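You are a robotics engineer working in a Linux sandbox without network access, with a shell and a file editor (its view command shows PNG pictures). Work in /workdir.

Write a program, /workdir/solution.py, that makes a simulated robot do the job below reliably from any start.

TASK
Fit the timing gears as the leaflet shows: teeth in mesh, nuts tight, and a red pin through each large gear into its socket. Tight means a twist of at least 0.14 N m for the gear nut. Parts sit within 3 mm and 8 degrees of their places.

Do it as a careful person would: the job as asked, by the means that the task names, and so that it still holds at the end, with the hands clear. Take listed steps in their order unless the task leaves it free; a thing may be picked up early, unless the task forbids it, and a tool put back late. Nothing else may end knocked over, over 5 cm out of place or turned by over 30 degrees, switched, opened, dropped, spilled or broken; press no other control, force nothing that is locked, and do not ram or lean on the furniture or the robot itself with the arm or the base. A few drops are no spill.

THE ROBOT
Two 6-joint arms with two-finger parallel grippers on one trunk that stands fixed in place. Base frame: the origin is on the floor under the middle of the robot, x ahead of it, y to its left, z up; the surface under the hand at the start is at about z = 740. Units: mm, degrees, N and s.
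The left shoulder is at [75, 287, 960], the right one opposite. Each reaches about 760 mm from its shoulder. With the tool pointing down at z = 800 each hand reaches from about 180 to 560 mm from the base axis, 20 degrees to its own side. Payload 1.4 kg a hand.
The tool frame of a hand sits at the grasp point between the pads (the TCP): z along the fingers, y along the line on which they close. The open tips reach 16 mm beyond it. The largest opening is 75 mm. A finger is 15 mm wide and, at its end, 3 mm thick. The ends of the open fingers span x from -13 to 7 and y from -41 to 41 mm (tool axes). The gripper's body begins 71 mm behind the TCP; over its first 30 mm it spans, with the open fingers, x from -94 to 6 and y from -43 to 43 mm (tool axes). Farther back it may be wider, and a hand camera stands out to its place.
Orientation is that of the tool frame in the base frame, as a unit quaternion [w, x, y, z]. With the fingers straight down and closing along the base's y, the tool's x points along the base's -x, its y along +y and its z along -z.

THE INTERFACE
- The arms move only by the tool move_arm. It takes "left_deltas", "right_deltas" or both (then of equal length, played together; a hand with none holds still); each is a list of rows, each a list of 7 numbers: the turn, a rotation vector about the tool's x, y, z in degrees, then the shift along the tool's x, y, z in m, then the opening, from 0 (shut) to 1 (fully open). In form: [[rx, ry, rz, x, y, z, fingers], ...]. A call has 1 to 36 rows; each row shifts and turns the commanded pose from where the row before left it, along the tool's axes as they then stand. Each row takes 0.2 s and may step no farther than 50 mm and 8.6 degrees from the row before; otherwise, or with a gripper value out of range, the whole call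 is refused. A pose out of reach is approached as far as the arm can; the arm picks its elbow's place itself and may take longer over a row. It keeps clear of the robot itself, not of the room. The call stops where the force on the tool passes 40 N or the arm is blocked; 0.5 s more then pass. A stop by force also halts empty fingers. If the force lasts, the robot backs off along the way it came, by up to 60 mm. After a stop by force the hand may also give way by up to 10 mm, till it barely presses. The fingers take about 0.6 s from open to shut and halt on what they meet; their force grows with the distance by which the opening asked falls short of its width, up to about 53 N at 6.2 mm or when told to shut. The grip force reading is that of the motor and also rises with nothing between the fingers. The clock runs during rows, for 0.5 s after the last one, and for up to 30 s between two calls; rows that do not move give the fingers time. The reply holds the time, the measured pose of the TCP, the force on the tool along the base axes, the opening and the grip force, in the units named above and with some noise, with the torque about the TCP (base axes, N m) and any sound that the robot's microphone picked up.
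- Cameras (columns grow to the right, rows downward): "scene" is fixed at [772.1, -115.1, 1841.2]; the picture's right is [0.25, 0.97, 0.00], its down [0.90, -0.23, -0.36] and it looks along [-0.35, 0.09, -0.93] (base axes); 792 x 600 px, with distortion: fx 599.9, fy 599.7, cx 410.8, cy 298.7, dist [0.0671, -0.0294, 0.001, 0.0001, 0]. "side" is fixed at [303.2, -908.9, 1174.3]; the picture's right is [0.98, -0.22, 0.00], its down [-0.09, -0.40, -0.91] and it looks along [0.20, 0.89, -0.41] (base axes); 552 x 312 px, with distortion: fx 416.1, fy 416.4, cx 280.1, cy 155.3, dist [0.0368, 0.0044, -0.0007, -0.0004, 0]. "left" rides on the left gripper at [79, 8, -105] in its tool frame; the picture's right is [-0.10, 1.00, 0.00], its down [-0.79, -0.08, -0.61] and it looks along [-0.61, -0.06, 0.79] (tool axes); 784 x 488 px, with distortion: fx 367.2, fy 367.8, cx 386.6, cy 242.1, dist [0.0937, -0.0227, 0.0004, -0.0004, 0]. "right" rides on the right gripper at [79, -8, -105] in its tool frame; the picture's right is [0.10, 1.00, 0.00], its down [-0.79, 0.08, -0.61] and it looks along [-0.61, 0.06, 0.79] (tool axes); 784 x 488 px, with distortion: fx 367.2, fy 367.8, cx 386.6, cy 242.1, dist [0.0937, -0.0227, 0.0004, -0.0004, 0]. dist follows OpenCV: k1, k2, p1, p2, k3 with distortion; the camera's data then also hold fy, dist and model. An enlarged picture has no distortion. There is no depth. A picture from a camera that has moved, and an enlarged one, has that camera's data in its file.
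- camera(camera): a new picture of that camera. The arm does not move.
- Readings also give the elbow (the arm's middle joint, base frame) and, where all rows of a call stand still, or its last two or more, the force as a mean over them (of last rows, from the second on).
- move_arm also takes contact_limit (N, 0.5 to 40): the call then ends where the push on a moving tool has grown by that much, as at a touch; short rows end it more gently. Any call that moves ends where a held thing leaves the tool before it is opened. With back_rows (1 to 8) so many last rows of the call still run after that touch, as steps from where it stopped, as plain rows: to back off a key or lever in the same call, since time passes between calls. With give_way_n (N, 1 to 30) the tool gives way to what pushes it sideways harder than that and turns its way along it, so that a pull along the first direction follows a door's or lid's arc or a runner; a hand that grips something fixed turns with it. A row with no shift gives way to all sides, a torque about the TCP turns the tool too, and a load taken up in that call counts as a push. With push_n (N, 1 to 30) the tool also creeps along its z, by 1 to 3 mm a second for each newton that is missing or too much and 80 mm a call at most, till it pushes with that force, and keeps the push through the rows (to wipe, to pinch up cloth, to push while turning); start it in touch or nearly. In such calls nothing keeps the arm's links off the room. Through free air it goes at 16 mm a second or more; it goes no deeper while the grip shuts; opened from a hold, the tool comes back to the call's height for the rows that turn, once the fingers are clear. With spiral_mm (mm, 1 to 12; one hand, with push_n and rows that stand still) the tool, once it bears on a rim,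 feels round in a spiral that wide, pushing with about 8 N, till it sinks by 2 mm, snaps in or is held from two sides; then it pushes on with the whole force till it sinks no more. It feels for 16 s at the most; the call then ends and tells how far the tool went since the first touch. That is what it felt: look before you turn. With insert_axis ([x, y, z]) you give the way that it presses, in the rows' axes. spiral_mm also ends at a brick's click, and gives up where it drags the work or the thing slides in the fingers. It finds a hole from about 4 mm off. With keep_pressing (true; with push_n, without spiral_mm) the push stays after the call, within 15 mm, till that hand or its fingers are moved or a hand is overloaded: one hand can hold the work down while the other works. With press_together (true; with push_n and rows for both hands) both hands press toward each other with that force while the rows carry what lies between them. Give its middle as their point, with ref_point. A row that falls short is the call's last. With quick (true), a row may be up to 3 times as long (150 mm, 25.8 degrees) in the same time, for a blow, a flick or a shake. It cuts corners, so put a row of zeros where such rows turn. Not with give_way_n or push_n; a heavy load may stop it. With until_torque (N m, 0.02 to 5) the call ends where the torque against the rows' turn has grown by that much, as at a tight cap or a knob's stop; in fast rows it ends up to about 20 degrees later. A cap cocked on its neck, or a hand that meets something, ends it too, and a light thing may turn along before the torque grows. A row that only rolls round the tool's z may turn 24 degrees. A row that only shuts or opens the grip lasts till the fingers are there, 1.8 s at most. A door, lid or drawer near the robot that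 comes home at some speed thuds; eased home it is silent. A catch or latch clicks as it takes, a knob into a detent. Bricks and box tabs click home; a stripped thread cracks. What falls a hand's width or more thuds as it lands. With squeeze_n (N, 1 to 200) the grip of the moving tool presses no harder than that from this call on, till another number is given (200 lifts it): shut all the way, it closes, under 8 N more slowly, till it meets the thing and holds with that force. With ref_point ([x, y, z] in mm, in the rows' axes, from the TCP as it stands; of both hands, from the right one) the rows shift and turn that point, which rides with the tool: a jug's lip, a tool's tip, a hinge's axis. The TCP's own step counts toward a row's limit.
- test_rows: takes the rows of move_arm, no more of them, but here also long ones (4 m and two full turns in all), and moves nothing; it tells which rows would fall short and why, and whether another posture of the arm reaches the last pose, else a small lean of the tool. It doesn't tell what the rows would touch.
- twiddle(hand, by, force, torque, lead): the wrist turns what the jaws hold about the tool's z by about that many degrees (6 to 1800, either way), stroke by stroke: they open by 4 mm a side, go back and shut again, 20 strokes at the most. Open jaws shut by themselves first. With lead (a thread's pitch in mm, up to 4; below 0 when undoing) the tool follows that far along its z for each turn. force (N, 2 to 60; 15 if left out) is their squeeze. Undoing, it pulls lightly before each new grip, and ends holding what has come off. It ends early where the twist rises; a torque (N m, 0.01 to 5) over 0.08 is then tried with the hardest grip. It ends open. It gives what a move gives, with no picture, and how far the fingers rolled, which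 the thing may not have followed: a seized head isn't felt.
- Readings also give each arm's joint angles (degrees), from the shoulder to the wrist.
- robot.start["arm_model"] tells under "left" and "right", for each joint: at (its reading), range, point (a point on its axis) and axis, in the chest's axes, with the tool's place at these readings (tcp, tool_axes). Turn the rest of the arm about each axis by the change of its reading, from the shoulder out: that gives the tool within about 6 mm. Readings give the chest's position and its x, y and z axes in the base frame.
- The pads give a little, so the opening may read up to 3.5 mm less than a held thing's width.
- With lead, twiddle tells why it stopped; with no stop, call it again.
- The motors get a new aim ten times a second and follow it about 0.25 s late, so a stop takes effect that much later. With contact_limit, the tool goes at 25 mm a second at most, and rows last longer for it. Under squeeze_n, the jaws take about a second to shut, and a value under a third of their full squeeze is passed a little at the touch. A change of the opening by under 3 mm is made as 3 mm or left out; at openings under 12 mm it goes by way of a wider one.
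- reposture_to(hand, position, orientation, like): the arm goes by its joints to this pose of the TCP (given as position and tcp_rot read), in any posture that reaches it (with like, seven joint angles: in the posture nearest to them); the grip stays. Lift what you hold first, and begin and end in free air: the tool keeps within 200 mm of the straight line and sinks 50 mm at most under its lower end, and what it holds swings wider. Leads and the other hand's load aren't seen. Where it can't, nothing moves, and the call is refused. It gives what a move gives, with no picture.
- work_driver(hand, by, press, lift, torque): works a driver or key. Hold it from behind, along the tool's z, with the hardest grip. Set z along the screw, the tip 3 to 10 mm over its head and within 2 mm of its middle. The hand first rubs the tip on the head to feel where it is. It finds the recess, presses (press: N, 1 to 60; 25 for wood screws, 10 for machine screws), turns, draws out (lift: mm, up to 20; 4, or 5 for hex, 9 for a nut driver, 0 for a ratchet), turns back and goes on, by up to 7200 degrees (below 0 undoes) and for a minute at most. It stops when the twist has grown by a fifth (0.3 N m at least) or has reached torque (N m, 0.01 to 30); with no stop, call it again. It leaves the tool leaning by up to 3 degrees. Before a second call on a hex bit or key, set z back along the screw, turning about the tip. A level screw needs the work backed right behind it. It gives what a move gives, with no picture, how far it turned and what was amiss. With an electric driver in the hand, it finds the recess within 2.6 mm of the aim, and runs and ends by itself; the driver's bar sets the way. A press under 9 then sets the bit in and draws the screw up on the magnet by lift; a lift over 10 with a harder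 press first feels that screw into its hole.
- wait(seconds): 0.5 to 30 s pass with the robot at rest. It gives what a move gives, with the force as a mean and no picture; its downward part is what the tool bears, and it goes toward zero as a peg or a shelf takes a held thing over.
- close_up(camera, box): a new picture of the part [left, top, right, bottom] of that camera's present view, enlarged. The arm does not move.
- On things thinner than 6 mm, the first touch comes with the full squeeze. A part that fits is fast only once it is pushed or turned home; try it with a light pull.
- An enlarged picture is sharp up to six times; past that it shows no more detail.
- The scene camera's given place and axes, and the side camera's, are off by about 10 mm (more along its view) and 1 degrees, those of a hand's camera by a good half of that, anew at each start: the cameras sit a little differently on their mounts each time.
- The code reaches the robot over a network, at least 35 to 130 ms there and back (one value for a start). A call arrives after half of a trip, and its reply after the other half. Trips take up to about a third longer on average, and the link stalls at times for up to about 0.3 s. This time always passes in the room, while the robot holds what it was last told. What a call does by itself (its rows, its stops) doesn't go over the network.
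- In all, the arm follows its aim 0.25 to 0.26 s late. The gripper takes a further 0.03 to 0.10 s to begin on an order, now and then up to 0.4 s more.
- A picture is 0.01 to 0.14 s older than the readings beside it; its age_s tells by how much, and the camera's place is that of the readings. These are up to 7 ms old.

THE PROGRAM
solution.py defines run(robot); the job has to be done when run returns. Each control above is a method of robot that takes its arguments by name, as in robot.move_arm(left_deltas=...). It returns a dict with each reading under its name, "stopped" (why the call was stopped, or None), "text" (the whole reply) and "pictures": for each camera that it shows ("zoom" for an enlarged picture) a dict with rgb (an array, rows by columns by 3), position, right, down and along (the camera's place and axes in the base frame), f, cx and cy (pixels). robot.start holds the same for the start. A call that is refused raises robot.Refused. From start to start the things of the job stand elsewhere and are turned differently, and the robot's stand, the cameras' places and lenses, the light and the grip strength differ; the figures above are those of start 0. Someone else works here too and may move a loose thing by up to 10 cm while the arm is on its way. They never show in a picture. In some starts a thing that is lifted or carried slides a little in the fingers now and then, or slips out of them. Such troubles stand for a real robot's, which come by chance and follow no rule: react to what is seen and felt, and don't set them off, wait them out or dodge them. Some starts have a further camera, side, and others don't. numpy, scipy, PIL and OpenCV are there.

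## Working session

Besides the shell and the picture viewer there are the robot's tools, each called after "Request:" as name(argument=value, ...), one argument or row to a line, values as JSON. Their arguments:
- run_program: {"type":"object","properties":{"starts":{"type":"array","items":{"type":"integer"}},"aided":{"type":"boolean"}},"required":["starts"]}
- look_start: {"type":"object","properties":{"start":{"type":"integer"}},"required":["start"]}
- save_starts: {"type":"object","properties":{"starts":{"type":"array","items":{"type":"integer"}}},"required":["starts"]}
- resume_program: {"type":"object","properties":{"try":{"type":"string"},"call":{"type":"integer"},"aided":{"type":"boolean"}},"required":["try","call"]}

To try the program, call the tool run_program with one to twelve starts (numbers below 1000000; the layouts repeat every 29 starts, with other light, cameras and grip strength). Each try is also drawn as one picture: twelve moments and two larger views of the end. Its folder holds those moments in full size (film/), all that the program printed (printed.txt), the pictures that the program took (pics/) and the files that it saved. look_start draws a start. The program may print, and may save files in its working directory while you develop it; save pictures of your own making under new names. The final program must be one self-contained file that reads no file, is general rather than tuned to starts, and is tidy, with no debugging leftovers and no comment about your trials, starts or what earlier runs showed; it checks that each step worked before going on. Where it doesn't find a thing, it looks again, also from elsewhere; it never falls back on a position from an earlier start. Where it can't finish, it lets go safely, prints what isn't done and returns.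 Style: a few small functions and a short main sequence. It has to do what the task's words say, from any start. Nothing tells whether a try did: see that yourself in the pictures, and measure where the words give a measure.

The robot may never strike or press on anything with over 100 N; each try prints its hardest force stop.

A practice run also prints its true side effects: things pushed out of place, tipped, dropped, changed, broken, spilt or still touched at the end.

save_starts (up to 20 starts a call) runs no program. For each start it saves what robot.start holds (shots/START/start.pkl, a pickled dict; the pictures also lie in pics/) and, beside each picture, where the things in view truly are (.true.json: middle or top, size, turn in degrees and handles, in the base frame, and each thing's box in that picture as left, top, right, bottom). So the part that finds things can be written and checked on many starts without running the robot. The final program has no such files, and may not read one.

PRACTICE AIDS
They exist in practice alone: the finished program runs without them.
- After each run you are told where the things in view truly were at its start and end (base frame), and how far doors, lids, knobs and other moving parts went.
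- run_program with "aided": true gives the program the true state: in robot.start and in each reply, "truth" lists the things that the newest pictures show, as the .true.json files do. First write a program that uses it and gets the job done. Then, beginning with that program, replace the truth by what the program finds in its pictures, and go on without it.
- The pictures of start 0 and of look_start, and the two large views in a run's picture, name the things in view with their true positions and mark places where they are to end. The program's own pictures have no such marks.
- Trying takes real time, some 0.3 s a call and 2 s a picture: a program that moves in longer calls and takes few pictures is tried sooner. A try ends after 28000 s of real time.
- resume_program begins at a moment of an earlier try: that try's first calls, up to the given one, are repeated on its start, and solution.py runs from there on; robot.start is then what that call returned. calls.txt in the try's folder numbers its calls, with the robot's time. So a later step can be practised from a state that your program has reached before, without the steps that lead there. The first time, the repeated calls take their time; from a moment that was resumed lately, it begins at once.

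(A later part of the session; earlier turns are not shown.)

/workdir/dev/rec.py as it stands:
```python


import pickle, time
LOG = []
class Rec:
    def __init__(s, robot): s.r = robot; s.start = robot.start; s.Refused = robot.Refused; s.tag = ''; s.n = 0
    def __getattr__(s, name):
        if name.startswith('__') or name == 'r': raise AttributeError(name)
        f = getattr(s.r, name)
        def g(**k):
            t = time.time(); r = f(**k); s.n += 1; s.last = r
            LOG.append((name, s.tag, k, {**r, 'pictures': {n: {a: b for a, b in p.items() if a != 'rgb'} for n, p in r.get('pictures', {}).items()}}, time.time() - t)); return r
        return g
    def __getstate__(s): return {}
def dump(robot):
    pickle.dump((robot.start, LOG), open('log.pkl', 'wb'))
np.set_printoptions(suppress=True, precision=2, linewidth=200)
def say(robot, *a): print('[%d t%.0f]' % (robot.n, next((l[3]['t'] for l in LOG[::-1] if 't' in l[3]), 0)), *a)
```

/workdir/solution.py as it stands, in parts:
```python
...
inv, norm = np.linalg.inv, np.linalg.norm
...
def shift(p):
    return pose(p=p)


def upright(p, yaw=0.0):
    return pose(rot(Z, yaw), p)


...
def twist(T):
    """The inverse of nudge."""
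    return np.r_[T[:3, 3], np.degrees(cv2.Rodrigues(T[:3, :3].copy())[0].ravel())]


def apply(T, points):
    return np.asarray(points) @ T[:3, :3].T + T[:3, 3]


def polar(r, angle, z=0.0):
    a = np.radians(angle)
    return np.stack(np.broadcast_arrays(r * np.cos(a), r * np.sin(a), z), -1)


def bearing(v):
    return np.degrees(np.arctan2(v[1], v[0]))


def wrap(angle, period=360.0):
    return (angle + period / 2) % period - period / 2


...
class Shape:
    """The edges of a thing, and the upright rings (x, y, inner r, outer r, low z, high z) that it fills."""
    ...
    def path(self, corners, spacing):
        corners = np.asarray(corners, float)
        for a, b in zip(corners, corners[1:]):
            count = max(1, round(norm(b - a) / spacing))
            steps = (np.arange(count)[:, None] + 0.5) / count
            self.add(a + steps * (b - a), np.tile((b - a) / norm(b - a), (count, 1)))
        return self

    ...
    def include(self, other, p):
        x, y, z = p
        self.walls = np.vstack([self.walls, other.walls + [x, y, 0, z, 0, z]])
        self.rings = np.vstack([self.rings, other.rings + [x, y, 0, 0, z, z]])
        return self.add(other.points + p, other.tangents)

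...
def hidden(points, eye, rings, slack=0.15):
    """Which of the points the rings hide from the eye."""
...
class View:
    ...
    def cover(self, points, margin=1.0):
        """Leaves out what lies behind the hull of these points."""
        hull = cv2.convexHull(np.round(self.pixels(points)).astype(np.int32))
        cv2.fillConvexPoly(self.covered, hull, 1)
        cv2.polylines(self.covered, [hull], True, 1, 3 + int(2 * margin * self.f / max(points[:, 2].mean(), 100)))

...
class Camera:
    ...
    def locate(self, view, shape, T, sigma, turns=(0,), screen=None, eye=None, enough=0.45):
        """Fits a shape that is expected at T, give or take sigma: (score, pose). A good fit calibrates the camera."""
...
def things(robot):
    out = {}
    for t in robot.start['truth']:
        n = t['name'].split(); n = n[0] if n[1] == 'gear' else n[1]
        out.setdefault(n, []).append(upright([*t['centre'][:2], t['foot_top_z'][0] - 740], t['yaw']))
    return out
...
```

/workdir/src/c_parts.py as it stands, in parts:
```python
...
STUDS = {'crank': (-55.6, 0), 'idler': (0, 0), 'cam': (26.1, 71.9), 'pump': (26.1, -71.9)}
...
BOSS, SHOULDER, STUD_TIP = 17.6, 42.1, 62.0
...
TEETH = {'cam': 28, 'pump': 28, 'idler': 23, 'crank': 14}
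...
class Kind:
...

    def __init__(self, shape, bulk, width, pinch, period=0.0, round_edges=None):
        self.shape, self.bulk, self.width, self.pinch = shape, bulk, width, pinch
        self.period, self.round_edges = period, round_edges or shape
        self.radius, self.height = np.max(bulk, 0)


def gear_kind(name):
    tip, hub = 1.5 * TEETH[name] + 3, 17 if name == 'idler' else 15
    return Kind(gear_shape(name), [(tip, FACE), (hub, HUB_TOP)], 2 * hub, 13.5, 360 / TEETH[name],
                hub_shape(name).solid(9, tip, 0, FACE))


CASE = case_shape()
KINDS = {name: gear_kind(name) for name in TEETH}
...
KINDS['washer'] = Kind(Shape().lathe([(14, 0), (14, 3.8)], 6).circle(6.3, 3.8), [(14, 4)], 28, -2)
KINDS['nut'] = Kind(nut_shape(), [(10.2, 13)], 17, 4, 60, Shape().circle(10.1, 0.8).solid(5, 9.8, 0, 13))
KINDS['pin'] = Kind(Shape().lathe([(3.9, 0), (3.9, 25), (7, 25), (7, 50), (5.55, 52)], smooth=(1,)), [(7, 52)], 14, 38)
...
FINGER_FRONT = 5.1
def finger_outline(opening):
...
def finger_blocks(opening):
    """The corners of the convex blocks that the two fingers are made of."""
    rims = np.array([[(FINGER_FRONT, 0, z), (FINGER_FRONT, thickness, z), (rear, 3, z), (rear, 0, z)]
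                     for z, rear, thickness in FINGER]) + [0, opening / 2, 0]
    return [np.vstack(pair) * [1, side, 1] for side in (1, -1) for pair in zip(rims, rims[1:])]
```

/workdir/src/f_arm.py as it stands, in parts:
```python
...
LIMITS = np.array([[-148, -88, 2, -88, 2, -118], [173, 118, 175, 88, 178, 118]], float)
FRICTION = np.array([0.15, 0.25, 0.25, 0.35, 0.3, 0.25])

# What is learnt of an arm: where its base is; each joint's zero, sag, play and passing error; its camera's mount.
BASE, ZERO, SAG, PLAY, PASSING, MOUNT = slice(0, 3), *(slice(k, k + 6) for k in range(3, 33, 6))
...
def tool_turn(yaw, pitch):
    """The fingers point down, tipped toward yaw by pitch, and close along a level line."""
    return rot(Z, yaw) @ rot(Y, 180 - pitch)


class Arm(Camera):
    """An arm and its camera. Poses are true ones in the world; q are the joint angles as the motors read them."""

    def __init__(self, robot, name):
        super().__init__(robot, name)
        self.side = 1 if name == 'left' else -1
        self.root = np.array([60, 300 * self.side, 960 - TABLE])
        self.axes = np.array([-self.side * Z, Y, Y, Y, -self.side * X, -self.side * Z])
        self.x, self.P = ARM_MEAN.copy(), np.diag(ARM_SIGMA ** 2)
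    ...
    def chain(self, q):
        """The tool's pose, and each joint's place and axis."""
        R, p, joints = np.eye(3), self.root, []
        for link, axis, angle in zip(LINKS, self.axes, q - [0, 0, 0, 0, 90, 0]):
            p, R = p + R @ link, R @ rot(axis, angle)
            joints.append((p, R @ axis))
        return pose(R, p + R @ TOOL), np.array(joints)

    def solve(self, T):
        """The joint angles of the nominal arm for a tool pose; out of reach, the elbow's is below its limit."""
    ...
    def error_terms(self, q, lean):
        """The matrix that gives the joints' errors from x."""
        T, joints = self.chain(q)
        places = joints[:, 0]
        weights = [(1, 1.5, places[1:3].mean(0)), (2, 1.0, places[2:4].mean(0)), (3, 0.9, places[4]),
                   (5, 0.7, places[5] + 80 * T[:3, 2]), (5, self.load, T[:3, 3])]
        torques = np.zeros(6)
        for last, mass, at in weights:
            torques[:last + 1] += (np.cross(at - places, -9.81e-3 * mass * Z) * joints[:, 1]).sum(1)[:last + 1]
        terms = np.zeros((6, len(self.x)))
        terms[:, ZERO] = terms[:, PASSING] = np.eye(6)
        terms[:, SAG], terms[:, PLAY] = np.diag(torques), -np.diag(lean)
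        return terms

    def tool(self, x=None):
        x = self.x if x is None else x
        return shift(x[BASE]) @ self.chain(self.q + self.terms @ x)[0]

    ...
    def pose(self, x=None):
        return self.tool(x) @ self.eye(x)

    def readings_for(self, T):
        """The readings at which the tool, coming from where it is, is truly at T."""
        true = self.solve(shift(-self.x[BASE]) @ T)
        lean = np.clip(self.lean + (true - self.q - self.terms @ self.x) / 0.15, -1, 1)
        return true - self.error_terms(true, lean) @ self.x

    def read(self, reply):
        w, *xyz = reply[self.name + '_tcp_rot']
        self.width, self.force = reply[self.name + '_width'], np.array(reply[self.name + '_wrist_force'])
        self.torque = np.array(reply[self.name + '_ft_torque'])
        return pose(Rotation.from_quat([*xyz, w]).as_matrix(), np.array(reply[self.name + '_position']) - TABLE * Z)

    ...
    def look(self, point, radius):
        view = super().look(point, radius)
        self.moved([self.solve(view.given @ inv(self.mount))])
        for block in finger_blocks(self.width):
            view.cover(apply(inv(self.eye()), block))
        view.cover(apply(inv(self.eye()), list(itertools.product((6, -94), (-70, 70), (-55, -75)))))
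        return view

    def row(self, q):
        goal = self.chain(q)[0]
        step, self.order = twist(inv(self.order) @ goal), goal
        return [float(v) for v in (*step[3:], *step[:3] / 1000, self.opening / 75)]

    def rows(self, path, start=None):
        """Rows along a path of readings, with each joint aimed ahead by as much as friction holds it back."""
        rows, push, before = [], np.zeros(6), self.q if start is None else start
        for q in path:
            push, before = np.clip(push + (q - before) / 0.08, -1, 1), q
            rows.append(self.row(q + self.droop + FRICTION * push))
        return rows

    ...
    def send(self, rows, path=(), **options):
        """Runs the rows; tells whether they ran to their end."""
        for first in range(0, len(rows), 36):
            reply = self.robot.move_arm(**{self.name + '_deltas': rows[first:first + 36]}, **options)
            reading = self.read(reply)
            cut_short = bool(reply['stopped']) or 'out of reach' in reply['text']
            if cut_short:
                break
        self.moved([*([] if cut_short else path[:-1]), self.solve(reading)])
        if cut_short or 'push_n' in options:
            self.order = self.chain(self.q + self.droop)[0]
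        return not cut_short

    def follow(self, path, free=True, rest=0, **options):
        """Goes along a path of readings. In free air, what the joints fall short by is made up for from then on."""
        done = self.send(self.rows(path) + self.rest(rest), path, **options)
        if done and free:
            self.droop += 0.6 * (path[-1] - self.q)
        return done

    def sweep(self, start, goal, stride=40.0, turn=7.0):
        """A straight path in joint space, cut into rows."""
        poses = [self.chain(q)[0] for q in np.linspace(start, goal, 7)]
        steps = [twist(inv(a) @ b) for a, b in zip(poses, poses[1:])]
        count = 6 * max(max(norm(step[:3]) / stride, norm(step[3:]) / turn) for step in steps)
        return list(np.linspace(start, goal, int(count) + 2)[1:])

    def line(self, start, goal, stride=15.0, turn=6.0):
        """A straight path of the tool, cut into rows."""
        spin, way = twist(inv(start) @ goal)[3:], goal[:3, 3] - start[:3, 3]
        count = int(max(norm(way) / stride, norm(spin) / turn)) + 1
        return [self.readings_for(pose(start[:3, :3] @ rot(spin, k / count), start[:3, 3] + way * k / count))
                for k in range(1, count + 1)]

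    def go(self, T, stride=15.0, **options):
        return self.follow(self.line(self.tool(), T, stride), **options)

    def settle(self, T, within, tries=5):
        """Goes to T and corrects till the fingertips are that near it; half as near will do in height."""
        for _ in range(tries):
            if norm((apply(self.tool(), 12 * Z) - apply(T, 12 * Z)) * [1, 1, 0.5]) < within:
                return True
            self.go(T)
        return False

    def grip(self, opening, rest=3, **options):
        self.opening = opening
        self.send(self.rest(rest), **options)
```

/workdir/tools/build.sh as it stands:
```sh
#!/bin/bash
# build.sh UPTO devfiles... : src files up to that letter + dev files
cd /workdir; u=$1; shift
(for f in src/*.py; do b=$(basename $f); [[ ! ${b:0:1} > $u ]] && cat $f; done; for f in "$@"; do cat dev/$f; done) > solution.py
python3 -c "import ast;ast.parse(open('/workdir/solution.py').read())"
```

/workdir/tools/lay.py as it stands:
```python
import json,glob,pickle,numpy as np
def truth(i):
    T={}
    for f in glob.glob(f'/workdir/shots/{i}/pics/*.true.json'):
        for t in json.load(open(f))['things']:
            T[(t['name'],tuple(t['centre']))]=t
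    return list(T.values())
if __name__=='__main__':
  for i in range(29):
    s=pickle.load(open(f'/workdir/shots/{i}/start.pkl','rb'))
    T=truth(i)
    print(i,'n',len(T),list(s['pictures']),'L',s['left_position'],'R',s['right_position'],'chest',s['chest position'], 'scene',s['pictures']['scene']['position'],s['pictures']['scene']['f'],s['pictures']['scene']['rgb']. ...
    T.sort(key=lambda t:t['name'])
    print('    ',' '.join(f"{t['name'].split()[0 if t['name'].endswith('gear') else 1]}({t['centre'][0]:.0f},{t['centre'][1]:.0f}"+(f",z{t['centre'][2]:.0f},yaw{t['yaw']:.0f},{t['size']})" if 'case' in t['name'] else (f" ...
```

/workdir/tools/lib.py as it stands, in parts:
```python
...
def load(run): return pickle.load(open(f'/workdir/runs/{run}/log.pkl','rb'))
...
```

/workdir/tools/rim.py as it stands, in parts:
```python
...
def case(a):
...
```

Request:
run_program(
  starts=[0],
  aided=true,
)

```text
start 0: the program crashed; ended at 80 s after 78 calls; force stops 0; side effects: none; picture: runs/009_start0/film.png
truly, at the start (base frame, mm): idler bush middle [323.0, 100.0, 752.0], turned 169.0 degrees; idler gear middle [454.0, 524.0, 752.0], turned 163.0 degrees; gear washer middle [465.0, -166.0, 754.0], turned -90.0 degrees; crank gear middle [344.0, 425.0, 752.0], turned -1.0 degrees; gear washer middle [465.0, -222.0, 754.0], turned -90.0 degrees; cam gear middle [501.0, 278.0, 752.0], turned 61.0 degrees; gear washer middle [465.0, -278.0, 754.0], turned -90.0 degrees; pump gear middle [591.0, -187.0, 752.0], turned -115.0 degrees; gear washer middle [465.0, -334.0, 754.0], turned -90.0 degrees; timing pin middle [699.0, -402.0, 766.0], turned -101.0 degrees; timing pin middle [396.0, -121.0, 766.0], turned 157.0 degrees; gear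 nut middle [359.0, -167.0, 746.0], turned 82.0 degrees; gear nut middle [407.0, -268.0, 746.0], turned 20.0 degrees; gear nut middle [703.0, -186.0, 746.0], turned 102.0 degrees; gear nut middle [425.0, -386.0, 746.0], turned 141.0 degrees; timing case middle [475.0, 52.0, 771.0], turned -90.0 degrees
truly, at the end (base frame, mm): idler bush middle [480.0, 50.0, 770.0], turned 175.0 degrees; idler gear middle [454.0, 524.0, 752.0], turned 163.0 degrees; gear washer middle [465.0, -166.0, 754.0], turned -90.0 degrees; crank gear middle [344.0, 425.0, 752.0], turned -1.0 degrees; gear washer middle [465.0, -222.0, 754.0], turned -90.0 degrees; cam gear middle [506.0, 122.0, 770.0], turned 66.0 degrees; gear washer middle [465.0, -278.0, 754.0], turned -90.0 degrees; pump gear middle [591.0, -187.0, 752.0], turned -115.0 degrees; gear washer middle [465.0, -334.0, 754.0], turned -90.0 degrees; timing pin middle [699.0, -402.0, 766.0], turned -101.0 degrees; timing pin middle [396.0, -121.0, 766.0], turned 157.0 degrees; gear nut middle [359.0, -167.0, 746.0], turned 82.0 degrees; gear nut middle [407.0, -268.0, 746.0], turned 20.0 degrees; gear nut middle [703.0, -186.0, 746.0], turned 102.0 degrees; gear nut middle [425.0, -386.0, 746.0], turned 141.0 degrees; timing case middle [475.0, 52.0, 771.0], turned -90.0 degrees
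41 t43] z 16 part [-1.87  0.88 18.91  0.25  0.8   0.06] F [-0.6 -0.6  0. ] None
[42 t43] hand 0.72 [-0.03 -0.01 -0.06 -0.05  0.02  0.  ] world [481.35  49.16  18.32  -1.28   0.44 175.86]
[42 t43] case 0.81 innov [-0.06 -0.18  0.44] part [  1.39  -1.12  18.76  -1.3    0.46 175.87]
[47 t49] part 0.96 [502.03 277.82   0.05   0.02  -0.01  60.52] was [501. 278.   0.   0.   0.  61.]
[52 t53] part 0.94 [502.31 279.16   0.03   0.03  -0.04  60.67] was [502.03 277.82   0.05   0.02  -0.01  60.52]
[53 t55] down [ 0.41 -1.09  1.16]
[54 t56] settled [-0.53  0.42 -0.56]
[55 t57] gripped 29.5 53.2 [-0.24  0.18 -0.56] [ 0.2 -1.   0.8]
[56 t59] lifted [ -8.67   0.55 -14.89] [-1.2 -0.5 -4.8] [-0.1  -1.08 -0.28 -0.29  0.09  0.03]
[57 t59] hand 0.91 [ 0.51 -0.58  0.55 -0.79 -0.46  0.18] world [492.9  279.92  69.99   1.07   1.37  60.85]
[59 t61] hand 0.84 [ 0.03 -0.02 -0.05 -0.   -0.    0.02] world [503.14 123.61  82.95   0.85   0.73  66.34]
[59 t61] case 0.77 innov [-1.9  -2.58 -0.48] part [-4.87 -0.97 82.46  1.    0.91 66.01]
[62 t63] hand 0.86 [-0.   -0.    0.01 -0.03 -0.03  0.01] world [506.04 121.26  64.57  -0.18   0.08  66.2 ]
[62 t63] case 0.75 innov [ 0.17  2.53 -0.29] part [ 0.17  1.94 64.28  0.08  0.01 66.49]
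[64 t65] z 66 part [-0.25 -0.72 66.89 -0.01  0.01 -0.13] F [ 0.  -0.4 -3.8] None
[71 t71] hand 0.88 [-0.01 -0.01  0.   -0.06 -0.   -0.  ] world [505.5  121.68  45.7    0.03  -0.01  66.2 ]
[71 t71] case 0.75 innov [-0.46  0.68 -0.39] part [-1.03  0.4  45.3   0.18  0.06 66.28]
[72 t72] z 46 part [ 0.09 -0.04 45.74  0.08 -0.04  0.01] F [ 0.3 -0.3 -5.4] None
[73 t73] z 38 part [ 0.3  -1.31 40.95 -0.58 -0.05 -0.  ] F [ 0.6 -0.6 -3.6] None
[74 t75] z 28 part [ 0.33 -1.36 30.89 -0.73 -0.09 -0.  ] F [-1.2  0.5 -3.6] None
[75 t76] z 16 part [ 0.02 -1.1  17.89 -0.76 -0.08 -0.01] F [-1.4  1.8 -3.3] None
[76 t76] hand 0.78 [-0.03 -0.05 -0.03  0.04  0.03 -0.03] world [506.99 121.72  17.67  -0.56  -0.49  66.29]
[76 t76] case 0.74 innov [-0.42  0.29  0.03] part [ 0.53  0.04 17.7  -0.46 -0.46 66.3 ]
Traceback (most recent call last):
  File "solution.py", line 710, in run
    pickle.dump((L, R), open('state.pkl', 'wb'))
    ~~~~~~~~~~~^^^^^^^^^^^^^^^^^^^^^^^^^^^^^^^^^
_pickle.PicklingError: Can't pickle <class '<run_path>.Arm'>: import of module '<run_path>' failed
```

```bash
cd /workdir && head -50 runs/009_start0/printed.txt; sed -n 1,8p runs/009_start0/calls.txt | cut -c1-200; ls runs/009_start0/pics | head -20; python3 - <<'E'
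import pickle
s,L=pickle.load(open('runs/009_start0/log.pkl','rb'))
print(sum(l[4] for l in L if l[0]=='move_arm'),sum(l[0]=='move_arm' for l in L),sum(l[4] for l in L if l[0]!='move_arm'),sum(l[0]!='move_arm' for l in L))
print(L[55][3]['text'])
E
```

```text
{'bush': [array([323., 100., 169.])], 'idler': [array([454., 524., 163.])], 'washer': [array([ 465., -166.,  -90.]), array([ 465., -222.,  -90.]), array([ 465., -278.,  -90.]), array([ 465., -334.,  -90.])], 'crank': [array([344., 425.,  -1.])], 'cam': [array([501., 278.,  61.])], 'pump': [array([ 591., -187., -115.])], 'pin': [array([ 699., -402., -101.]), array([ 396., -121.,  157.])], 'nut': [array([ 359., -167.,   82.]), array([ 407., -268.,   20.]), array([ 703., -186.,  102.]), array([ 425., -386.,  141.])], 'case': [array([475.,  52., -90.])]}
[1 t3] [ 127.39 -484.84  362.44] [-69.74 -35.56 105.27  69.96  90.53  -0.15]
[2 t3] fingers 0.9385842185683624 [-1.15  2.67  0.95  0.04  0.4   0.59]
[4 t5] fingers 0.9249538217088711 [-1.48  2.7   0.95  0.07  0.52  0.59]
[4 t5] skip [ 30.48  66.47  -0.21 112.92  89.9   -0.23]
[6 t7] case 0.83 [422.34  46.16 143.1 ] err [ 0.59 -1.28  0.75] innov [-1.96 -6.33 -6.94 -0.19 -4.38 -2.36] droop [-0.    0.05  0.01  0.15  0.15  0.05]
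[8 t10] case 0.8 [456.5  102.85 143.09] err [-1.97  0.94 -0.78] innov [-0.46  0.17  0.28  0.65 -0.14 -0.27] droop [-0.05  0.07 -0.13  0.03 -0.04 -0.23]
[10 t12] case 0.81 [418.04  86.66 111.68] err [ 1.21  0.09 -1.81] innov [ 1.72  0.2   1.05  0.19  0.11 -0.27] droop [-0.01 -0.1  -0.19  0.38 -0.03 -0.03]
[12 t14] case 0.83 [464.77  58.21 115.73] err [-1.47  0.9   2.37] innov [-0.05 -0.37  0.41 -0.07 -0.09  0.11] droop [-0.05  0.35 -0.75  0.48 -0.16 -0.12]
[12 t14] [-8.7   1.78 -0.58  1.01 -0.3  -0.23 -2.16  2.58  2.85  0.    0.    0.05  0.17  0.01  0.    0.14  0.01  0.01  0.01 -0.07  0.07 -0.01 -0.   -0.01 -0.03 -0.09  0.04 -1.61  2.43  0.91 -0.06  0.58  0.58]
[15 t17] part 0.88 [324.2   97.43  -0.15  -0.01   0.03 169.  ] was [323. 100.   0.   0.   0. 169.]
[17 t19] part 0.83 [324.64  97.66  -0.2   -0.04   0.05 169.  ] was [324.2   97.43  -0.15  -0.01   0.03 169.  ]
[18 t20] down [0.46 0.31 1.13]
[18 t20] settled [0.46 0.31 1.13]
[19 t22] gripped 22.8 53.1 [0.23 0.2  1.02] [-0.3 -0.1  0.8]
[20 t24] lifted [-1.68  1.93 -0.72] [-0.8  0.3 -0.9] [ 0.11 -0.24  0.09 -0.14 -0.03  0.01]
[21 t24] hand 0.82 [-1.06  0.25 -0.21  0.2   0.17 -0.  ] world [323.26  99.87  83.55   0.56  -0.04 169.02]
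[23 t26] hand 0.86 [ 0.01  0.04 -0.09 -0.01  0.02 -0.  ] world [477.79  51.49  88.53   0.17  -0.42 175.92]
[23 t26] case 0.85 innov [ 0.09  0.17 -0.17] part [ -2.05   1.52  88.36   0.25  -0.3  175.97]
[26 t28] hand 0.77 [-0.06  0.03 -0.07  0.02 -0.04 -0.  ] world [479.13  51.63  65.68   0.25  -0.57 175.97]
[26 t28] case 0.84 innov [-0.04  0.22 -0.47] part [ -0.84   1.76  65.21   0.33  -0.6  175.99]
[30 t32] z 66 part [ 0.49 -0.   66.6  -0.   -0.22 -0.06] F [ 0.8  0.3 -0.7] None
[33 t34] hand 0.88 [ 0.04  0.03  0.03 -0.    0.05 -0.  ] world [478.97  50.94  45.72   0.09  -0.2  175.84]
[33 t34] case 0.84 innov [0.4  0.2  0.31] part [ -0.5    1.06  46.03  -0.01  -0.25 175.82]
[38 t38] z 46 part [ 1.91  0.52 45.36  0.22 -0.47 -0.12] F [ 1.2 -0.5 -1.2] None
[39 t40] z 38 part [-1.22 -0.09 40.45  0.02  0.37  0.05] F [ 0.7 -0.1 -0.1] None
[40 t41] z 28 part [-1.69  0.82 29.98  0.2   0.69 -0.01] F [-0.5  0.6 -1.2] None
[41 t43] z 16 part [-1.87  0.88 18.91  0.25  0.8   0.06] F [-0.6 -0.6  0. ] None
[42 t43] hand 0.72 [-0.03 -0.01 -0.06 -0.05  0.02  0.  ] world [481.35  49.16  18.32  -1.28   0.44 175.86]
[42 t43] case 0.81 innov [-0.06 -0.18  0.44] part [  1.39  -1.12  18.76  -1.3    0.46 175.87]
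[47 t49] part 0.96 [502.03 277.82   0.05   0.02  -0.01  60.52] was [501. 278.   0.   0.   0.  61.]
[52 t53] part 0.94 [502.31 279.16   0.03   0.03  -0.04  60.67] was [502.03 277.82   0.05   0.02  -0.01  60.52]
[53 t55] down [ 0.41 -1.09  1.16]
[54 t56] settled [-0.53  0.42 -0.56]
[55 t57] gripped 29.5 53.2 [-0.24  0.18 -0.56] [ 0.2 -1.   0.8]
[56 t59] lifted [ -8.67   0.55 -14.89] [-1.2 -0.5 -4.8] [-0.1  -1.08 -0.28 -0.29  0.09  0.03]
[57 t59] hand 0.91 [ 0.51 -0.58  0.55 -0.79 -0.46  0.18] world [492.9  279.92  69.99   1.07   1.37  60.85]
[59 t61] hand 0.84 [ 0.03 -0.02 -0.05 -0.   -0.    0.02] world [503.14 123.61  82.95   0.85   0.73  66.34]
[59 t61] case 0.77 innov [-1.9  -2.58 -0.48] part [-4.87 -0.97 82.46  1.    0.91 66.01]
[62 t63] hand 0.86 [-0.   -0.    0.01 -0.03 -0.03  0.01] world [506.04 121.26  64.57  -0.18   0.08  66.2 ]
[62 t63] case 0.75 innov [ 0.17  2.53 -0.29] part [ 0.17  1.94 64.28  0.08  0.01 66.49]
[64 t65] z 66 part [-0.25 -0.72 66.89 -0.01  0.01 -0.13] F [ 0.  -0.4 -3.8] None
[71 t71] hand 0.88 [-0.01 -0.01  0.   -0.06 -0.   -0.  ] world [505.5  121.68  45.7    0.03  -0.01  66.2 ]
[71 t71] case 0.75 innov [-0.46  0.68 -0.39] part [-1.03  0.4  45.3   0.18  0.06 66.28]
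[72 t72] z 46 part [ 0.09 -0.04 45.74  0.08 -0.04  0.01] F [ 0.3 -0.3 -5.4] None
[73 t73] z 38 part [ 0.3  -1.31 40.95 -0.58 -0.05 -0.  ] F [ 0.6 -0.6 -3.6] None
[74 t75] z 28 part [ 0.33 -1.36 30.89 -0.73 -0.09 -0.  ] F [-1.2  0.5 -3.6] None
[75 t76] z 16 part [ 0.02 -1.1  17.89 -0.76 -0.08 -0.01] F [-1.4  1.8 -3.3] None
[76 t76] hand 0.78 [-0.03 -0.05 -0.03  0.04  0.03 -0.03] world [506.99 121.72  17.67  -0.56  -0.49  66.29]
[76 t76] case 0.74 innov [-0.42  0.29  0.03] part [ 0.53  0.04 17.7  -0.46 -0.46 66.3 ]
1 3.2 s move_arm
2 3.4 s close_up
3 5.2 s move_arm
4 5.3 s close_up
5 7.2 s move_arm
6 7.3 s close_up
7 10.3 s move_arm
8 10.4 s close_up
000_left.json
000_left.png
000_right.json
000_right.png
000_scene.json
000_scene.png
000_side.json
000_side.png
002_zoom.json
002_zoom.png
005_zoom.json
005_zoom.png
007_zoom.json
007_zoom.png
010_zoom.json
010_zoom.png
012_zoom.json
012_zoom.png
014_zoom.json
014_zoom.png
59.453413009643555 58 15.373851299285889 20
t: 59.2
left_position: [489.3, 281.0, 838.0]
left_tcp_rot: [0.097, 0.043, 0.994, -0.021]
left_wrist_force: [-1.2, -0.5, -4.8]
left_ft_torque: [0.01, 0.01, 0.01]
left_width: 29.5
left_finger_force: 53.2
left_joint angles: [1.8, 39.5, 0.0, 83.1, 46.3, 87.4, -2.8]
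left_elbow: [248.1, 294.0, 1163.9]
right_position: [125.9, -486.5, 1104.3]
right_tcp_rot: [0.28, 0.539, 0.769, -0.202]
right_wrist_force: [0.8, 0.9, 0.1]
right_ft_torque: [0.02, 0.0, -0.01]
right_width: 75.0
right_finger_force: 0.0
right_joint angles: [-70.1, -35.5, 0.0, 105.3, 69.9, 90.5, -0.3]
right_elbow: [15.0, -175.0, 1175.1]
left joints allow a turn about the tool's z of: [120.0, -120.0]
chest position: [0.2, 0.1, 960.0]
chest axes: [[1.0, 0.0, -0.0001], [0.0, 1.0, -0.0001], [0.0001, 0.0001, 1.0]]
```

```bash
cd /workdir && python3 - <<'E'
import re
p='src/f_arm.py'; s=open(p).read()
s=s.replace("""FRICTION = np.array([0.15, 0.25, 0.25, 0.35, 0.3, 0.25])
""","""FRICTION = np.array([0.15, 0.25, 0.25, 0.35, 0.3, 0.25])  # degrees by which a joint trails its aim
SOFTNESS = np.array([0.72, 0.72, 0.72, 1.4, 5.7, 5.7])  # degrees by which a joint yields to 1 N m
""")
s=s.replace("""        places = joints[:, 0]
        weights = [(1, 1.5, places[1:3].mean(0)), (2, 1.0, places[2:4].mean(0)), (3, 0.9, places[4]),
                   (5, 0.7, places[5] + 80 * T[:3, 2]), (5, self.load, T[:3, 3])]
        torques = np.zeros(6)
        for last, mass, at in weights:
            torques[:last + 1] += (np.cross(at - places, -9.81e-3 * mass * Z) * joints[:, 1]).sum(1)[:last + 1]
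""","""        places = joints[:, 0]
        weights = [(1, 15, places[1:3].mean(0)), (2, 10, places[2:4].mean(0)), (3, 9, places[4]),
                   (5, 7, places[5] + 80 * T[:3, 2]), (5, self.load, T[:3, 3])]
        torques = sum(weight * leverage(joints, at) * (np.arange(6) <= last) for last, weight, at in weights)
""")
s=s.replace("""class Arm(Camera):""","""def leverage(joints, point):
    \"\"\"The torque on each joint from a weight of 1 N at the point.\"\"\"
    arms, axes = point - joints[:, 0], joints[:, 1]
    return (arms[:, 0] * axes[:, 1] - arms[:, 1] * axes[:, 0]) / 1000


class Arm(Camera):""")
s=s.replace("""            rows.append(self.row(q + self.droop + FRICTION * push))
""","""            rows.append(self.row(self.aim(q) + FRICTION * push))
""")
s=s.replace("""    def row(self, q):""","""    def aim(self, q):
        \"\"\"Where to aim the soft joints so that they come to q, bearing the load; a load below 0 presses down.\"\"\"
        T, joints = self.chain(q)
        return q + self.droop - SOFTNESS * self.load * leverage(joints, apply(T, 12 * Z))

    def row(self, q):""")
s=s.replace("self.order = self.chain(self.q + self.droop)[0]","self.order = self.chain(self.aim(self.q))[0]")
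s=s.replace("""        return [float(v) for v in (*step[3:], *step[:3] / 1000, self.opening / 75)]
""","""        return [float(v) for v in (*step[3:], *step[:3] / 1000, self.opening / 75)]
""")
s=s.replace("def sweep(self, start, goal, stride=40.0, turn=7.0):","def sweep(self, start, goal, stride=32.0, turn=6.5):")
open(p,'w').write(s)
p='src/c_parts.py'; s=open(p).read()
s=s.replace("def __init__(self, shape, bulk, width, pinch, period=0.0, round_edges=None):","def __init__(self, shape, bulk, width, pinch, weight, period=0.0, round_edges=None):")
s=s.replace("self.shape, self.bulk, self.width, self.pinch = shape, bulk, width, pinch","self.shape, self.bulk, self.width, self.pinch, self.weight = shape, bulk, width, pinch, weight")
s=s.replace("2 * hub, 13.5, 360","2 * hub, 13.5, 0.16 * TEETH[name] ** 2 / 28, 360")
s=s.replace("24, 10)","24, 10, 0.4)").replace("28, -2)","28, -2, 0.15)").replace("17, 4, 60,","17, 4, 0.2, 60,").replace("14, 38)","14, 38, 0.2)")
open(p,'w').write(s)
E
cat > src/g_plan.py <<'E'


# ---------------------------------------------------------------- planning

CARRY = 78.0  # the height at which what hangs lowest clears the studs and the standing pins
YAWS = np.arange(-130, 131, 10)


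class Part:
    def __init__(self, name, T):
        self.name, self.kind, self.T, self.fitted = name, KINDS[name], T, False

    def columns(self):
        """Upright cylinders (x, y, radius, top) that hold the part."""
        x, y, z = self.T[:3, 3]
        return [(x, y, radius, z + top) for radius, top in self.kind.bulk]


def grasp_pose(kind, base, yaw, pitch):
    """The tool's pose with the fingertips on an upright part whose underside is centred on base."""
    R, lean = tool_turn(yaw, pitch), np.sin(np.radians(pitch))
    return pose(R, base + Z * (kind.pinch + (FINGER_FRONT - 3 * lean) * abs(lean)) - R @ [3 * lean, 0, 16])


def hand_points(arm, opening):
    """Points on the fingers, the gripper's body and the camera, in the tool's frame."""
    fingers = [np.linspace(block[:4], block[4:], 5).reshape(-1, 3) for block in finger_blocks(opening)]
    fingers += [(rim[::4] + rim[3::4]) / 2 for rim in fingers]
    body = list(itertools.product(np.linspace(-94, 6, 6), np.linspace(-43, 43, 5), [-71]))
    camera = apply(arm.eye(), list(itertools.product((-12, 0, 12), (-12, 0, 12), (-23, -11, 1))))
    return np.vstack([*fingers, body, camera])


def clearance(points, columns):
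    x, y, radius, top = np.array(columns).T
    return np.maximum(np.hypot(points[:, :1] - x, points[:, 1:2] - y) - radius, points[:, 2:] - top).min()


def strain(arm, T):
    """How awkward a pose is for the arm's joints; infinite where they can't take it."""
    q = arm.solve(shift(-arm.x[BASE]) @ T) - arm.x[ZERO]
    spare = min((q - LIMITS[0]).min(), (LIMITS[1] - q).min(), q[2] - 24)
    return np.inf if spare < 3 else 20 / spare + (q[5] / 60) ** 2 + ((q[4] - 90) / 40) ** 2


def awkwardness(arm, T, lift, hand, columns):
    """The cost of coming straight down to T by lift, with these points of the hand among these columns."""
    cost = strain(arm, T)
    if cost < np.inf:
        cost = max(cost, strain(arm, shift(lift * Z) @ T))
    if cost < np.inf:
        points = apply(T, hand)
        room = min(clearance(points, columns), points[-27:, 2].min())
        cost += np.inf if room < 1.5 else 15 / room
    return cost
E
cat > dev/x2.py <<'E'


import os
PARK = np.array([-70., -25, 100, 70, 90, 0])
def travel(arm, T, opening=None):
    if opening is not None: arm.opening = opening
    goal = arm.readings_for(T); path = arm.sweep(arm.q, goal); z0, z1 = arm.chain(arm.q)[0][2, 3], arm.chain(goal)[0][2, 3]
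    for k, q in enumerate(path):
        P = arm.chain(q)[0]; path[k] = np.clip(arm.solve(shift(max(0, min(z0, z1) - P[2, 3]) * Z) @ P), *LIMITS)
    arm.follow(path)
def park(arm): arm.opening = 75; arm.follow(arm.sweep(arm.q, PARK))
def aim(arm, point, yaw, pitch, dist):
    R = tool_turn(yaw, pitch); E = arm.eye()
    d = R @ (E[:3, :3] @ np.array([0, -0.27, 1])); d /= norm(d)
    return pose(R, np.asarray(point) - dist * d - R @ E[:3, 3])
def calibrate(robot, arm, case):
    for w in (75, 30):
        if w != 75: arm.grip(w)
        v = arm.look(apply(arm.tool(), 5 * Z), 45); v.covered[:] = 0
        s, _ = arm.locate(v, finger_outline(arm.width), np.eye(4), [0.1] * 3 + [0.05] * 3, eye=arm.eye); say(robot, 'fingers', s, arm.x[MOUNT])
    c = case[:3, 3] + 20 * Z; az = bearing(c - arm.root)
    for dy, pitch, dist in [(35, 15, 260), (-35, 15, 260), (0, 30, 240), (0, 5, 220)]:
        for pitch in range(pitch, 45, 5):
            T = aim(arm, c, az + dy, pitch, dist)
            if strain(arm, T) < np.inf: break
        travel(arm, T, 75)
        before = arm.tool()
        v = arm.look(c, 150); s, _ = arm.locate(v, CASE, case, [0.1] * 3 + [0.03] * 3)
        say(robot, 'case', round(s, 2), T[:3, 3], 'err', before[:3, 3] - T[:3, 3], 'innov', twist(inv(before) @ arm.tool()), 'droop', arm.droop)
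    say(robot, arm.x)
class B: pass
def columns(b, skip=None):
    c = [(*apply(b.case, [*at, 0])[:2], r, t) for at in STUDS.values() for r, t in ((5, 62), (9, 42), (60 if at[1] else 38, 18))]
    return c + [k for p in b.parts if p is not skip for k in p.columns()]
def assembly(b):
    S = Shape().include(CASE, np.zeros(3))
    for p in b.parts:
        if p.fitted: S.include(p.kind.round_edges, p.seat)
    return S
def plan(b, part, seat, turn=None, arms=None):
    best = (np.inf,); kind = part.kind; cols = columns(b, part); goal = apply(b.case, seat); base = part.T[:3, 3]
    for arm in arms or b.arms:
        h0, h1 = hand_points(arm, kind.width + 14), hand_points(arm, kind.width + 6)
        for pitch in range(0, 57, 4):
            ys = bearing(base - arm.root) + YAWS
            if part.name == 'nut': ys = np.unique((ys + wrap(bearing(part.T[:3, 0]) - ys, 60)).round(3))
            picks = [(awkwardness(arm, grasp_pose(kind, base, y, pitch), CARRY, h0, cols), y) for y in ys]
            put = lambda y: awkwardness(arm, grasp_pose(kind, goal, y, pitch), CARRY + 10 - goal[2], h1, cols)
            if min(picks)[0] == np.inf: continue
            if turn is None: c, y1 = min((put(y), y) for y in bearing(goal - arm.root) + YAWS); opts = [(c + min(picks)[0], min(picks)[1], y1)]
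            else: opts = [(c + put(y + turn), y, y + turn) for c, y in picks if c < np.inf]
            c, y0, y1 = min(opts); c += (pitch / 20) ** 2
            if c < best[0]: best = (c, arm, pitch, y0, y1)
    say(b.robot, 'plan', part.name, best[0], best[1].name, best[2:]); return best[1:]
def see_part(b, arm, part, sigma, turns=None):
    kind, T = part.kind, part.T
    v = arm.look(apply(T, Z * kind.height / 2), max(kind.radius, kind.height / 2) + 15)
    cols = np.array([(x, y, -1, r, 0, t) for x, y, r, t in columns(b, part) if np.hypot(x - T[0, 3], y - T[1, 3]) > 3 or r < 6])
    eye = arm.pose()[:3, 3]
    s, F = arm.locate(v, kind.shape, T, np.r_[sigma[:5], sigma[5] if kind.period else 0.01], turns or (0,), lambda P: hidden(apply(T, P), eye, cols)); say(b.robot, 'part', part.name, round(s, 2), twist(inv(b.case) @ F), 'was', twist(inv(b.case) @ T)); part.T = F; return s
def in_hand(b, arm, kind, v=None, sig=(2, 1, 2, 1, 2, 1)):
    H = arm.H; v = v or arm.look(apply(arm.tool() @ H, Z * kind.height / 2), max(kind.radius, kind.height / 2) + 12)
    s, F = arm.locate(v, kind.shape, H, np.r_[sig[:5], sig[5] if kind.period else 0.01], eye=arm.eye); arm.H = F; return 'hand %.2f %s' % (s, twist(inv(H) @ F))
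def pick(b, arm, part, yaw, pitch):
    robot, kind = b.robot, part.kind
    for o in b.arms:
        if o is not arm and abs(o.q - PARK).max() > 5: park(o)
    G = lambda: grasp_pose(kind, part.T[:3, 3], yaw, pitch)
    travel(arm, shift((CARRY - kind.pinch - part.T[2, 3]) * Z) @ G(), kind.width + 14)
    see_part(b, arm, part, [4, 4, 0.2, 0.1, 0.1, 3])
    arm.go(shift((kind.height - kind.pinch + 8) * Z) @ G())
    see_part(b, arm, part, [2, 2, 0.2, 0.1, 0.1, 1])
    arm.go(G(), 8); say(robot, 'down', arm.tool()[:3, 3] - G()[:3, 3]); arm.settle(G(), 1.2)
    arm.grip(0, 4); say(robot, 'gripped', arm.width, robot.last[arm.name + '_finger_force'], arm.tool()[:3, 3] - G()[:3, 3], arm.force)
    arm.H = inv(arm.tool()) @ part.T; arm.load = kind.weight; d0 = arm.droop.copy()
    goal = shift((CARRY - part.T[2, 3]) * Z) @ arm.tool(); arm.go(goal); say(robot, 'lifted', arm.tool()[:3, 3] - goal[:3, 3], arm.force, (arm.droop - d0) / 0.6, SOFTNESS * arm.load * leverage(arm.chain(arm.q)[1], arm.tool()[:3, 3]))
    say(robot, in_hand(b, arm, kind), 'world', twist(arm.tool() @ arm.H))
def see_case(b, arm, kind, at):
    v = arm.look(apply(b.case, [*at, 45]), 70); txt = ''
    if kind:
        txt = in_hand(b, arm, kind, v, (0.5, 0.5, 0.5, 0.5, 0.5, 0.5))
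        for r, top in kind.bulk:
            v.cover(apply(inv(arm.eye()) @ arm.H, np.vstack([polar(r, np.arange(0, 360, 15), z) for z in (0, top)])))
    before = arm.tool(); s, _ = arm.locate(v, assembly(b), b.case, [0.1] * 3 + [0.03] * 3)
    say(b.robot, txt, 'case', round(s, 2), 'innov', arm.tool()[:3, 3] - before[:3, 3], 'part', where(b, arm, at))
def where(b, arm, at):
    T = inv(b.case @ shift([*at, 0])) @ arm.tool() @ arm.H; return np.r_[T[:3, 3], np.degrees(T[:2, 2]), bearing(T[:3, 0])]
def tool_yaw(arm): return bearing(arm.tool()[:3, 1]) - 90
def lower(b, arm, kind, at, yaw, heights):
    def W(z): return b.case @ upright([*at, z], yaw) @ inv(arm.H)
    for z, tol in heights:
        if tol == 9: travel(arm, W(z)); see_case(b, arm, kind, at); continue
        if tol:
            arm.go(W(z), 8); see_case(b, arm, kind, at); arm.settle(W(z), tol)
        else:
            arm.follow(arm.line(arm.tool(), W(z), 3), free=False)
        say(b.robot, 'z', z, 'part', where(b, arm, at), 'F', arm.force, b.robot.last.get('stopped'))
def press(b, arm, load, at):
    arm.load = load; arm.follow([arm.q], free=False, rest=1); say(b.robot, 'press', load, where(b, arm, at), arm.force)
def release(b, arm, part, seat):
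    part.T = arm.tool() @ arm.H; arm.load = 0; arm.follow([arm.q], free=False)
    arm.grip(part.kind.width + 6); arm.go(shift((CARRY + 18 - arm.tool()[2, 3]) * Z) @ arm.tool())
    part.T = b.case @ upright(seat, bearing(part.T[:3, 0])); part.seat = np.array(seat)
    see_case(b, arm, None, seat[:2]); see_part(b, arm, part, [0.3, 0.3, 2, 0.3, 0.3, 1]); part.fitted = True
def mesh_yaw(name, other, other_yaw):
    a = bearing(np.subtract(STUDS[name], STUDS[other]))
    return a + 180 - (0.5 - (a - other_yaw) * TEETH[other] / 360) * 360 / TEETH[name]
def get(b, name, k=0): return [p for p in b.parts if p.name == name][k]
def fit(b, part, at, z, yaw=None, period=None, heights=None):
    seat = (*at, z); y = bearing(part.T[:3, 0])
    arm, pitch, y0, y1 = plan(b, part, seat, None if period or yaw is None else yaw - y)
    pick(b, arm, part, y0, pitch)
    y = bearing((arm.tool() @ arm.H)[:3, 0]) + y1 - tool_yaw(arm)
    yaw = y if yaw is None else y + wrap(yaw - y, period or 360)
    lower(b, arm, part.kind, at, yaw, heights or [(CARRY + 5, 9), (66, 1.5), (46, 1.0), (32, 0), (14, 0)])
    return arm, seat, yaw
def save(b, name):
    pickle.dump(dict(n=b.robot.n + b.n0, case=b.case, arms=[{k: v for k, v in a.__dict__.items() if k not in ('robot', 'whole')} for a in b.arms], parts=[{k: v for k, v in p.__dict__.items() if k != 'kind'} for p in b.parts], start=b.start), open('state_%s.pkl' % name, 'wb'))
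    print('SAVED', name, b.robot.n + b.n0)
def setup(robot, state=None):
    b = B(); b.robot = robot; b.n0 = 0
    if state:
        S = pickle.load(open(state, 'rb')); robot.start = S['start']; b.n0 = S['n']
    b.start = robot.start
    b.arms = [Arm(robot, 'left'), Arm(robot, 'right')]
    if state:
        for a, d in zip(b.arms, S['arms']): a.__dict__.update(d)
        b.parts = [Part(d['name'], d['T']) for d in S['parts']]; b.case = S['case']
        for p, d in zip(b.parts, S['parts']): p.__dict__.update(d)
        return b
    b.parts = []
    for t in robot.start['truth']:
        n = t['name'].split(); n = n[0] if n[1] == 'gear' else n[1]
        if n == 'case': b.case = shift([t['centre'][0] + 4.9, t['centre'][1] - 1.9, 0])
        else: b.parts.append(Part(n, upright([*t['centre'][:2], t['foot_top_z'][0] - 740], t['yaw'] + (30 if n == 'nut' else 0))))
    return b
def gears(b):
    L, R = b.arms
    park(L); calibrate(b.robot, R, b.case); park(R); calibrate(b.robot, L, b.case)
    for name, stud in [('bush', 'idler'), ('cam', 'cam'), ('idler', 'idler'), ('pump', 'pump'), ('crank', 'crank')]:
        p = get(b, name); yaw = period = None; Y_ = lambda n: bearing(get(b, n).T[:3, 0])
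        if name == 'cam': yaw = 66.3
        if name == 'idler': yaw, period = mesh_yaw(name, 'cam', Y_('cam')), p.kind.period
        if name == 'crank': yaw, period = mesh_yaw(name, 'idler', Y_('idler')), p.kind.period
        if name == 'pump': yaw = -72.7 + wrap(mesh_yaw(name, 'idler', Y_('idler')) + 72.7, p.kind.period)
        print('=====', name, yaw)
        arm, seat, yaw = fit(b, p, STUDS[stud], BOSS, yaw, period)
        press(b, arm, -2, seat[:2]); see_case(b, arm, p.kind, seat[:2]); release(b, arm, p, seat)
    save(b, 'gears')
def washers(b):
    for k, stud in enumerate(['cam', 'idler', 'pump', 'crank']):
        p = get(b, 'washer', k); print('===== washer', stud)
        arm, seat, yaw = fit(b, p, STUDS[stud], SHOULDER, heights=[(CARRY + 5, 9), (66, 1.0), (48, 0)])
        see_case(b, arm, p.kind, seat[:2]); release(b, arm, p, seat)
    save(b, 'washers')
E
cat > dev/m1.py <<'E'
def run(robot):
    robot = Rec(robot)
    try:
        print(os.getcwd(), os.path.exists('/workdir/runs/009_start0/log.pkl'))
        b = setup(robot); gears(b); washers(b)
    finally:
        dump(robot)
E
tools/build.sh g rec.py x2.py m1.py && cd tools && python3 - <<'E'
exec(open('/workdir/solution.py').read())
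from lay import truth
class R: start={**pickle.load(open('/workdir/shots/0/start.pkl','rb')),'truth':truth(0)}; n=0
b=setup(R)
t=time.time()
for n,s,turn in [('bush','idler',None),('cam','cam',5),('idler','idler',None),('pump','pump',42),('crank','crank',None),('washer','cam',None),('nut','idler',None)]: plan(b,get(b,n),(*STUDS[s],17.6 if n not in('washer','nut') else 46),turn)
print(time.time()-t,[p.T[:2,3] for p in b.parts if p.name=='washer'])
E
```

```text
[0 t0] plan bush 4.315114608803021 left (12, np.float64(-37.25140143542996), np.float64(-30.758641252552227))
[0 t0] plan cam 3.5198111782807553 left (12, np.float64(-12.855925269171147), np.float64(-7.855925269171147))
[0 t0] plan idler 3.1305454380710427 left (12, np.float64(29.619439177694687), np.float64(-30.758641252552227))
[0 t0] plan pump 4.481538082890094 right (24, np.float64(2.013674720918475), np.float64(44.01367472091847))
[0 t0] plan crank 3.1458648344904336 left (8, np.float64(23.75625505678973), np.float64(-34.449074387848455))
[0 t0] plan washer 6.933063528571729 left (36, np.float64(-49.00613676145581), np.float64(-21.75709721404752))
[0 t0] plan nut 5.683329258262658 right (20, np.float64(-8.0), np.float64(39.82033147449198))
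1.2377922534942627 [array([ 465., -166.]), array([ 465., -222.]), array([ 465., -278.]), array([ 465., -334.])]
```

Request:
run_program(
  starts=[0],
  aided=true,
)

```text
start 0: the program crashed; ended at 219 s after 183 calls; force stops 0; side effects: none; picture: runs/010_start0/film.png
truly, at the start (base frame, mm): idler bush middle [323.0, 100.0, 752.0], turned 169.0 degrees; idler gear middle [454.0, 524.0, 752.0], turned 163.0 degrees; gear washer middle [465.0, -166.0, 754.0], turned -90.0 degrees; crank gear middle [344.0, 425.0, 752.0], turned -1.0 degrees; gear washer middle [465.0, -222.0, 754.0], turned -90.0 degrees; cam gear middle [501.0, 278.0, 752.0], turned 61.0 degrees; gear washer middle [465.0, -278.0, 754.0], turned -90.0 degrees; pump gear middle [591.0, -187.0, 752.0], turned -115.0 degrees; gear washer middle [465.0, -334.0, 754.0], turned -90.0 degrees; timing pin middle [699.0, -402.0, 766.0], turned -101.0 degrees; timing pin middle [396.0, -121.0, 766.0], turned 157.0 degrees; gear nut middle [359.0, -167.0, 746.0], turned 82.0 degrees; gear nut middle [407.0, -268.0, 746.0], turned 20.0 degrees; gear nut middle [703.0, -186.0, 746.0], turned 102.0 degrees; gear nut middle [425.0, -386.0, 746.0], turned 141.0 degrees; timing case middle [475.0, 52.0, 771.0], turned -90.0 degrees
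truly, at the end (base frame, mm): idler bush middle [480.0, 50.0, 770.0], turned 164.0 degrees; idler gear middle [480.0, 50.0, 789.0], turned 97.0 degrees; gear washer middle [506.0, 123.0, 784.0], turned -43.0 degrees; crank gear middle [424.0, 50.0, 770.0], turned -32.0 degrees; gear washer middle [465.0, -222.0, 754.0], turned -90.0 degrees; cam gear middle [507.0, 122.0, 770.0], turned 67.0 degrees; gear washer middle [465.0, -278.0, 754.0], turned -90.0 degrees; pump gear middle [507.0, -23.0, 770.0], turned -73.0 degrees; gear washer middle [465.0, -334.0, 754.0], turned -90.0 degrees; timing pin middle [699.0, -402.0, 766.0], turned -101.0 degrees; timing pin middle [396.0, -121.0, 766.0], turned 157.0 degrees; gear nut middle [359.0, -167.0, 746.0], turned 82.0 degrees; gear nut middle [407.0, -268.0, 746.0], turned 20.0 degrees; gear nut middle [703.0, -186.0, 746.0], turned 102.0 degrees; gear nut middle [425.0, -386.0, 746.0], turned 141.0 degrees; timing case middle [475.0, 52.0, 771.0], turned -90.0 degrees
(-1.7570972140475192))
[166 t202] part washer 0.63 [ -14.18 -218.66   11.97    0.      0.01  -90.  ] was [ -14.9 -216.1   12.     0.     0.   -90. ]
[168 t204] part washer 0.65 [ -14.71 -218.9    11.96    0.      0.03  -90.  ] was [ -14.18 -218.66   11.97    0.      0.01  -90.  ]
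[169 t205] down [ 0.27 -0.87  0.27]
[170 t207] gripped 26.2 52.8 [ 0.53 -0.78 -0.43] [-0.5  1.2 -0.5]
[171 t209] lifted [-1.23  1.88 -6.35] [ 2.7 -3.  -0.1] [ 0.02 -0.5  -0.13 -0.11 -0.13 -0.09] [ 0.    0.06  0.04  0.02  0.01 -0.  ]
[172 t209] hand 0.75 [ 0.14 -0.03  1.64 -0.08  0.12 -0.  ] world [ 463.8  -166.26   72.7     0.24    1.    -89.87]
[174 t212] hand 0.84 [ 0.07 -0.07 -0.11 -0.14  0.13 -0.  ] case 0.46 innov [-1.02 -0.03 -0.95] part [ -0.44  -0.47  81.6    0.22  -0.24 -42.48]
[176 t213] hand 0.82 [ 0.02 -0.02 -0.   -0.03  0.01 -0.  ] case 0.44 innov [0. 0. 0.] part [  0.07   0.3   67.74  -0.52  -0.03 -42.85]
[176 t213] z 66 part [  0.07   0.3   67.74  -0.52  -0.03 -42.85] F [ 0.4 -0.3  0.4] None
[177 t215] z 48 part [  0.87  -0.08  48.84  -0.09   0.47 -42.69] F [-0.9 -0.2  0.8] None
[178 t215] hand 0.70 [ 0.02  0.02 -0.01 -0.05  0.09  0.  ] case 0.4 innov [0. 0. 0.] part [  1.02   0.28  48.09  -0.07   0.41 -42.61]
[182 t219]  case 0.36 innov [0. 0. 0.] part [  0.19   0.89  82.23   0.16   0.32 -42.59]
[183 t219] part washer 0.65 [ 26.22  71.99  41.88   0.05   0.06 -42.61] was [ 26.1   71.9   42.1    0.     0.   -42.61]
===== washer idler
Traceback (most recent call last):
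  File "solution.py", line 844, in run
    b = setup(robot); gears(b); washers(b)
                                ~~~~~~~^^^
  File "solution.py", line 837, in washers
    arm, seat, yaw = fit(b, p, STUDS[stud], SHOULDER, heights=[(CARRY + 5, 9), (66, 1.0), (48, 0)])
                     ~~~^^^^^^^^^^^^^^^^^^^^^^^^^^^^^^^^^^^^^^^^^^^^^^^^^^^^^^^^^^^^^^^^^^^^^^^^^^^
  File "solution.py", line 795, in fit
    arm, pitch, y0, y1 = plan(b, part, seat, None if period or yaw is None else yaw - y)
                         ~~~~^^^^^^^^^^^^^^^^^^^^^^^^^^^^^^^^^^^^^^^^^^^^^^^^^^^^^^^^^^^
  File "solution.py", line 738, in plan
    say(b.robot, 'plan', part.name, best[0], best[1].name, best[2:]); return best[1:]
                                             ~~~~^^^
IndexError: tuple index out of range
```

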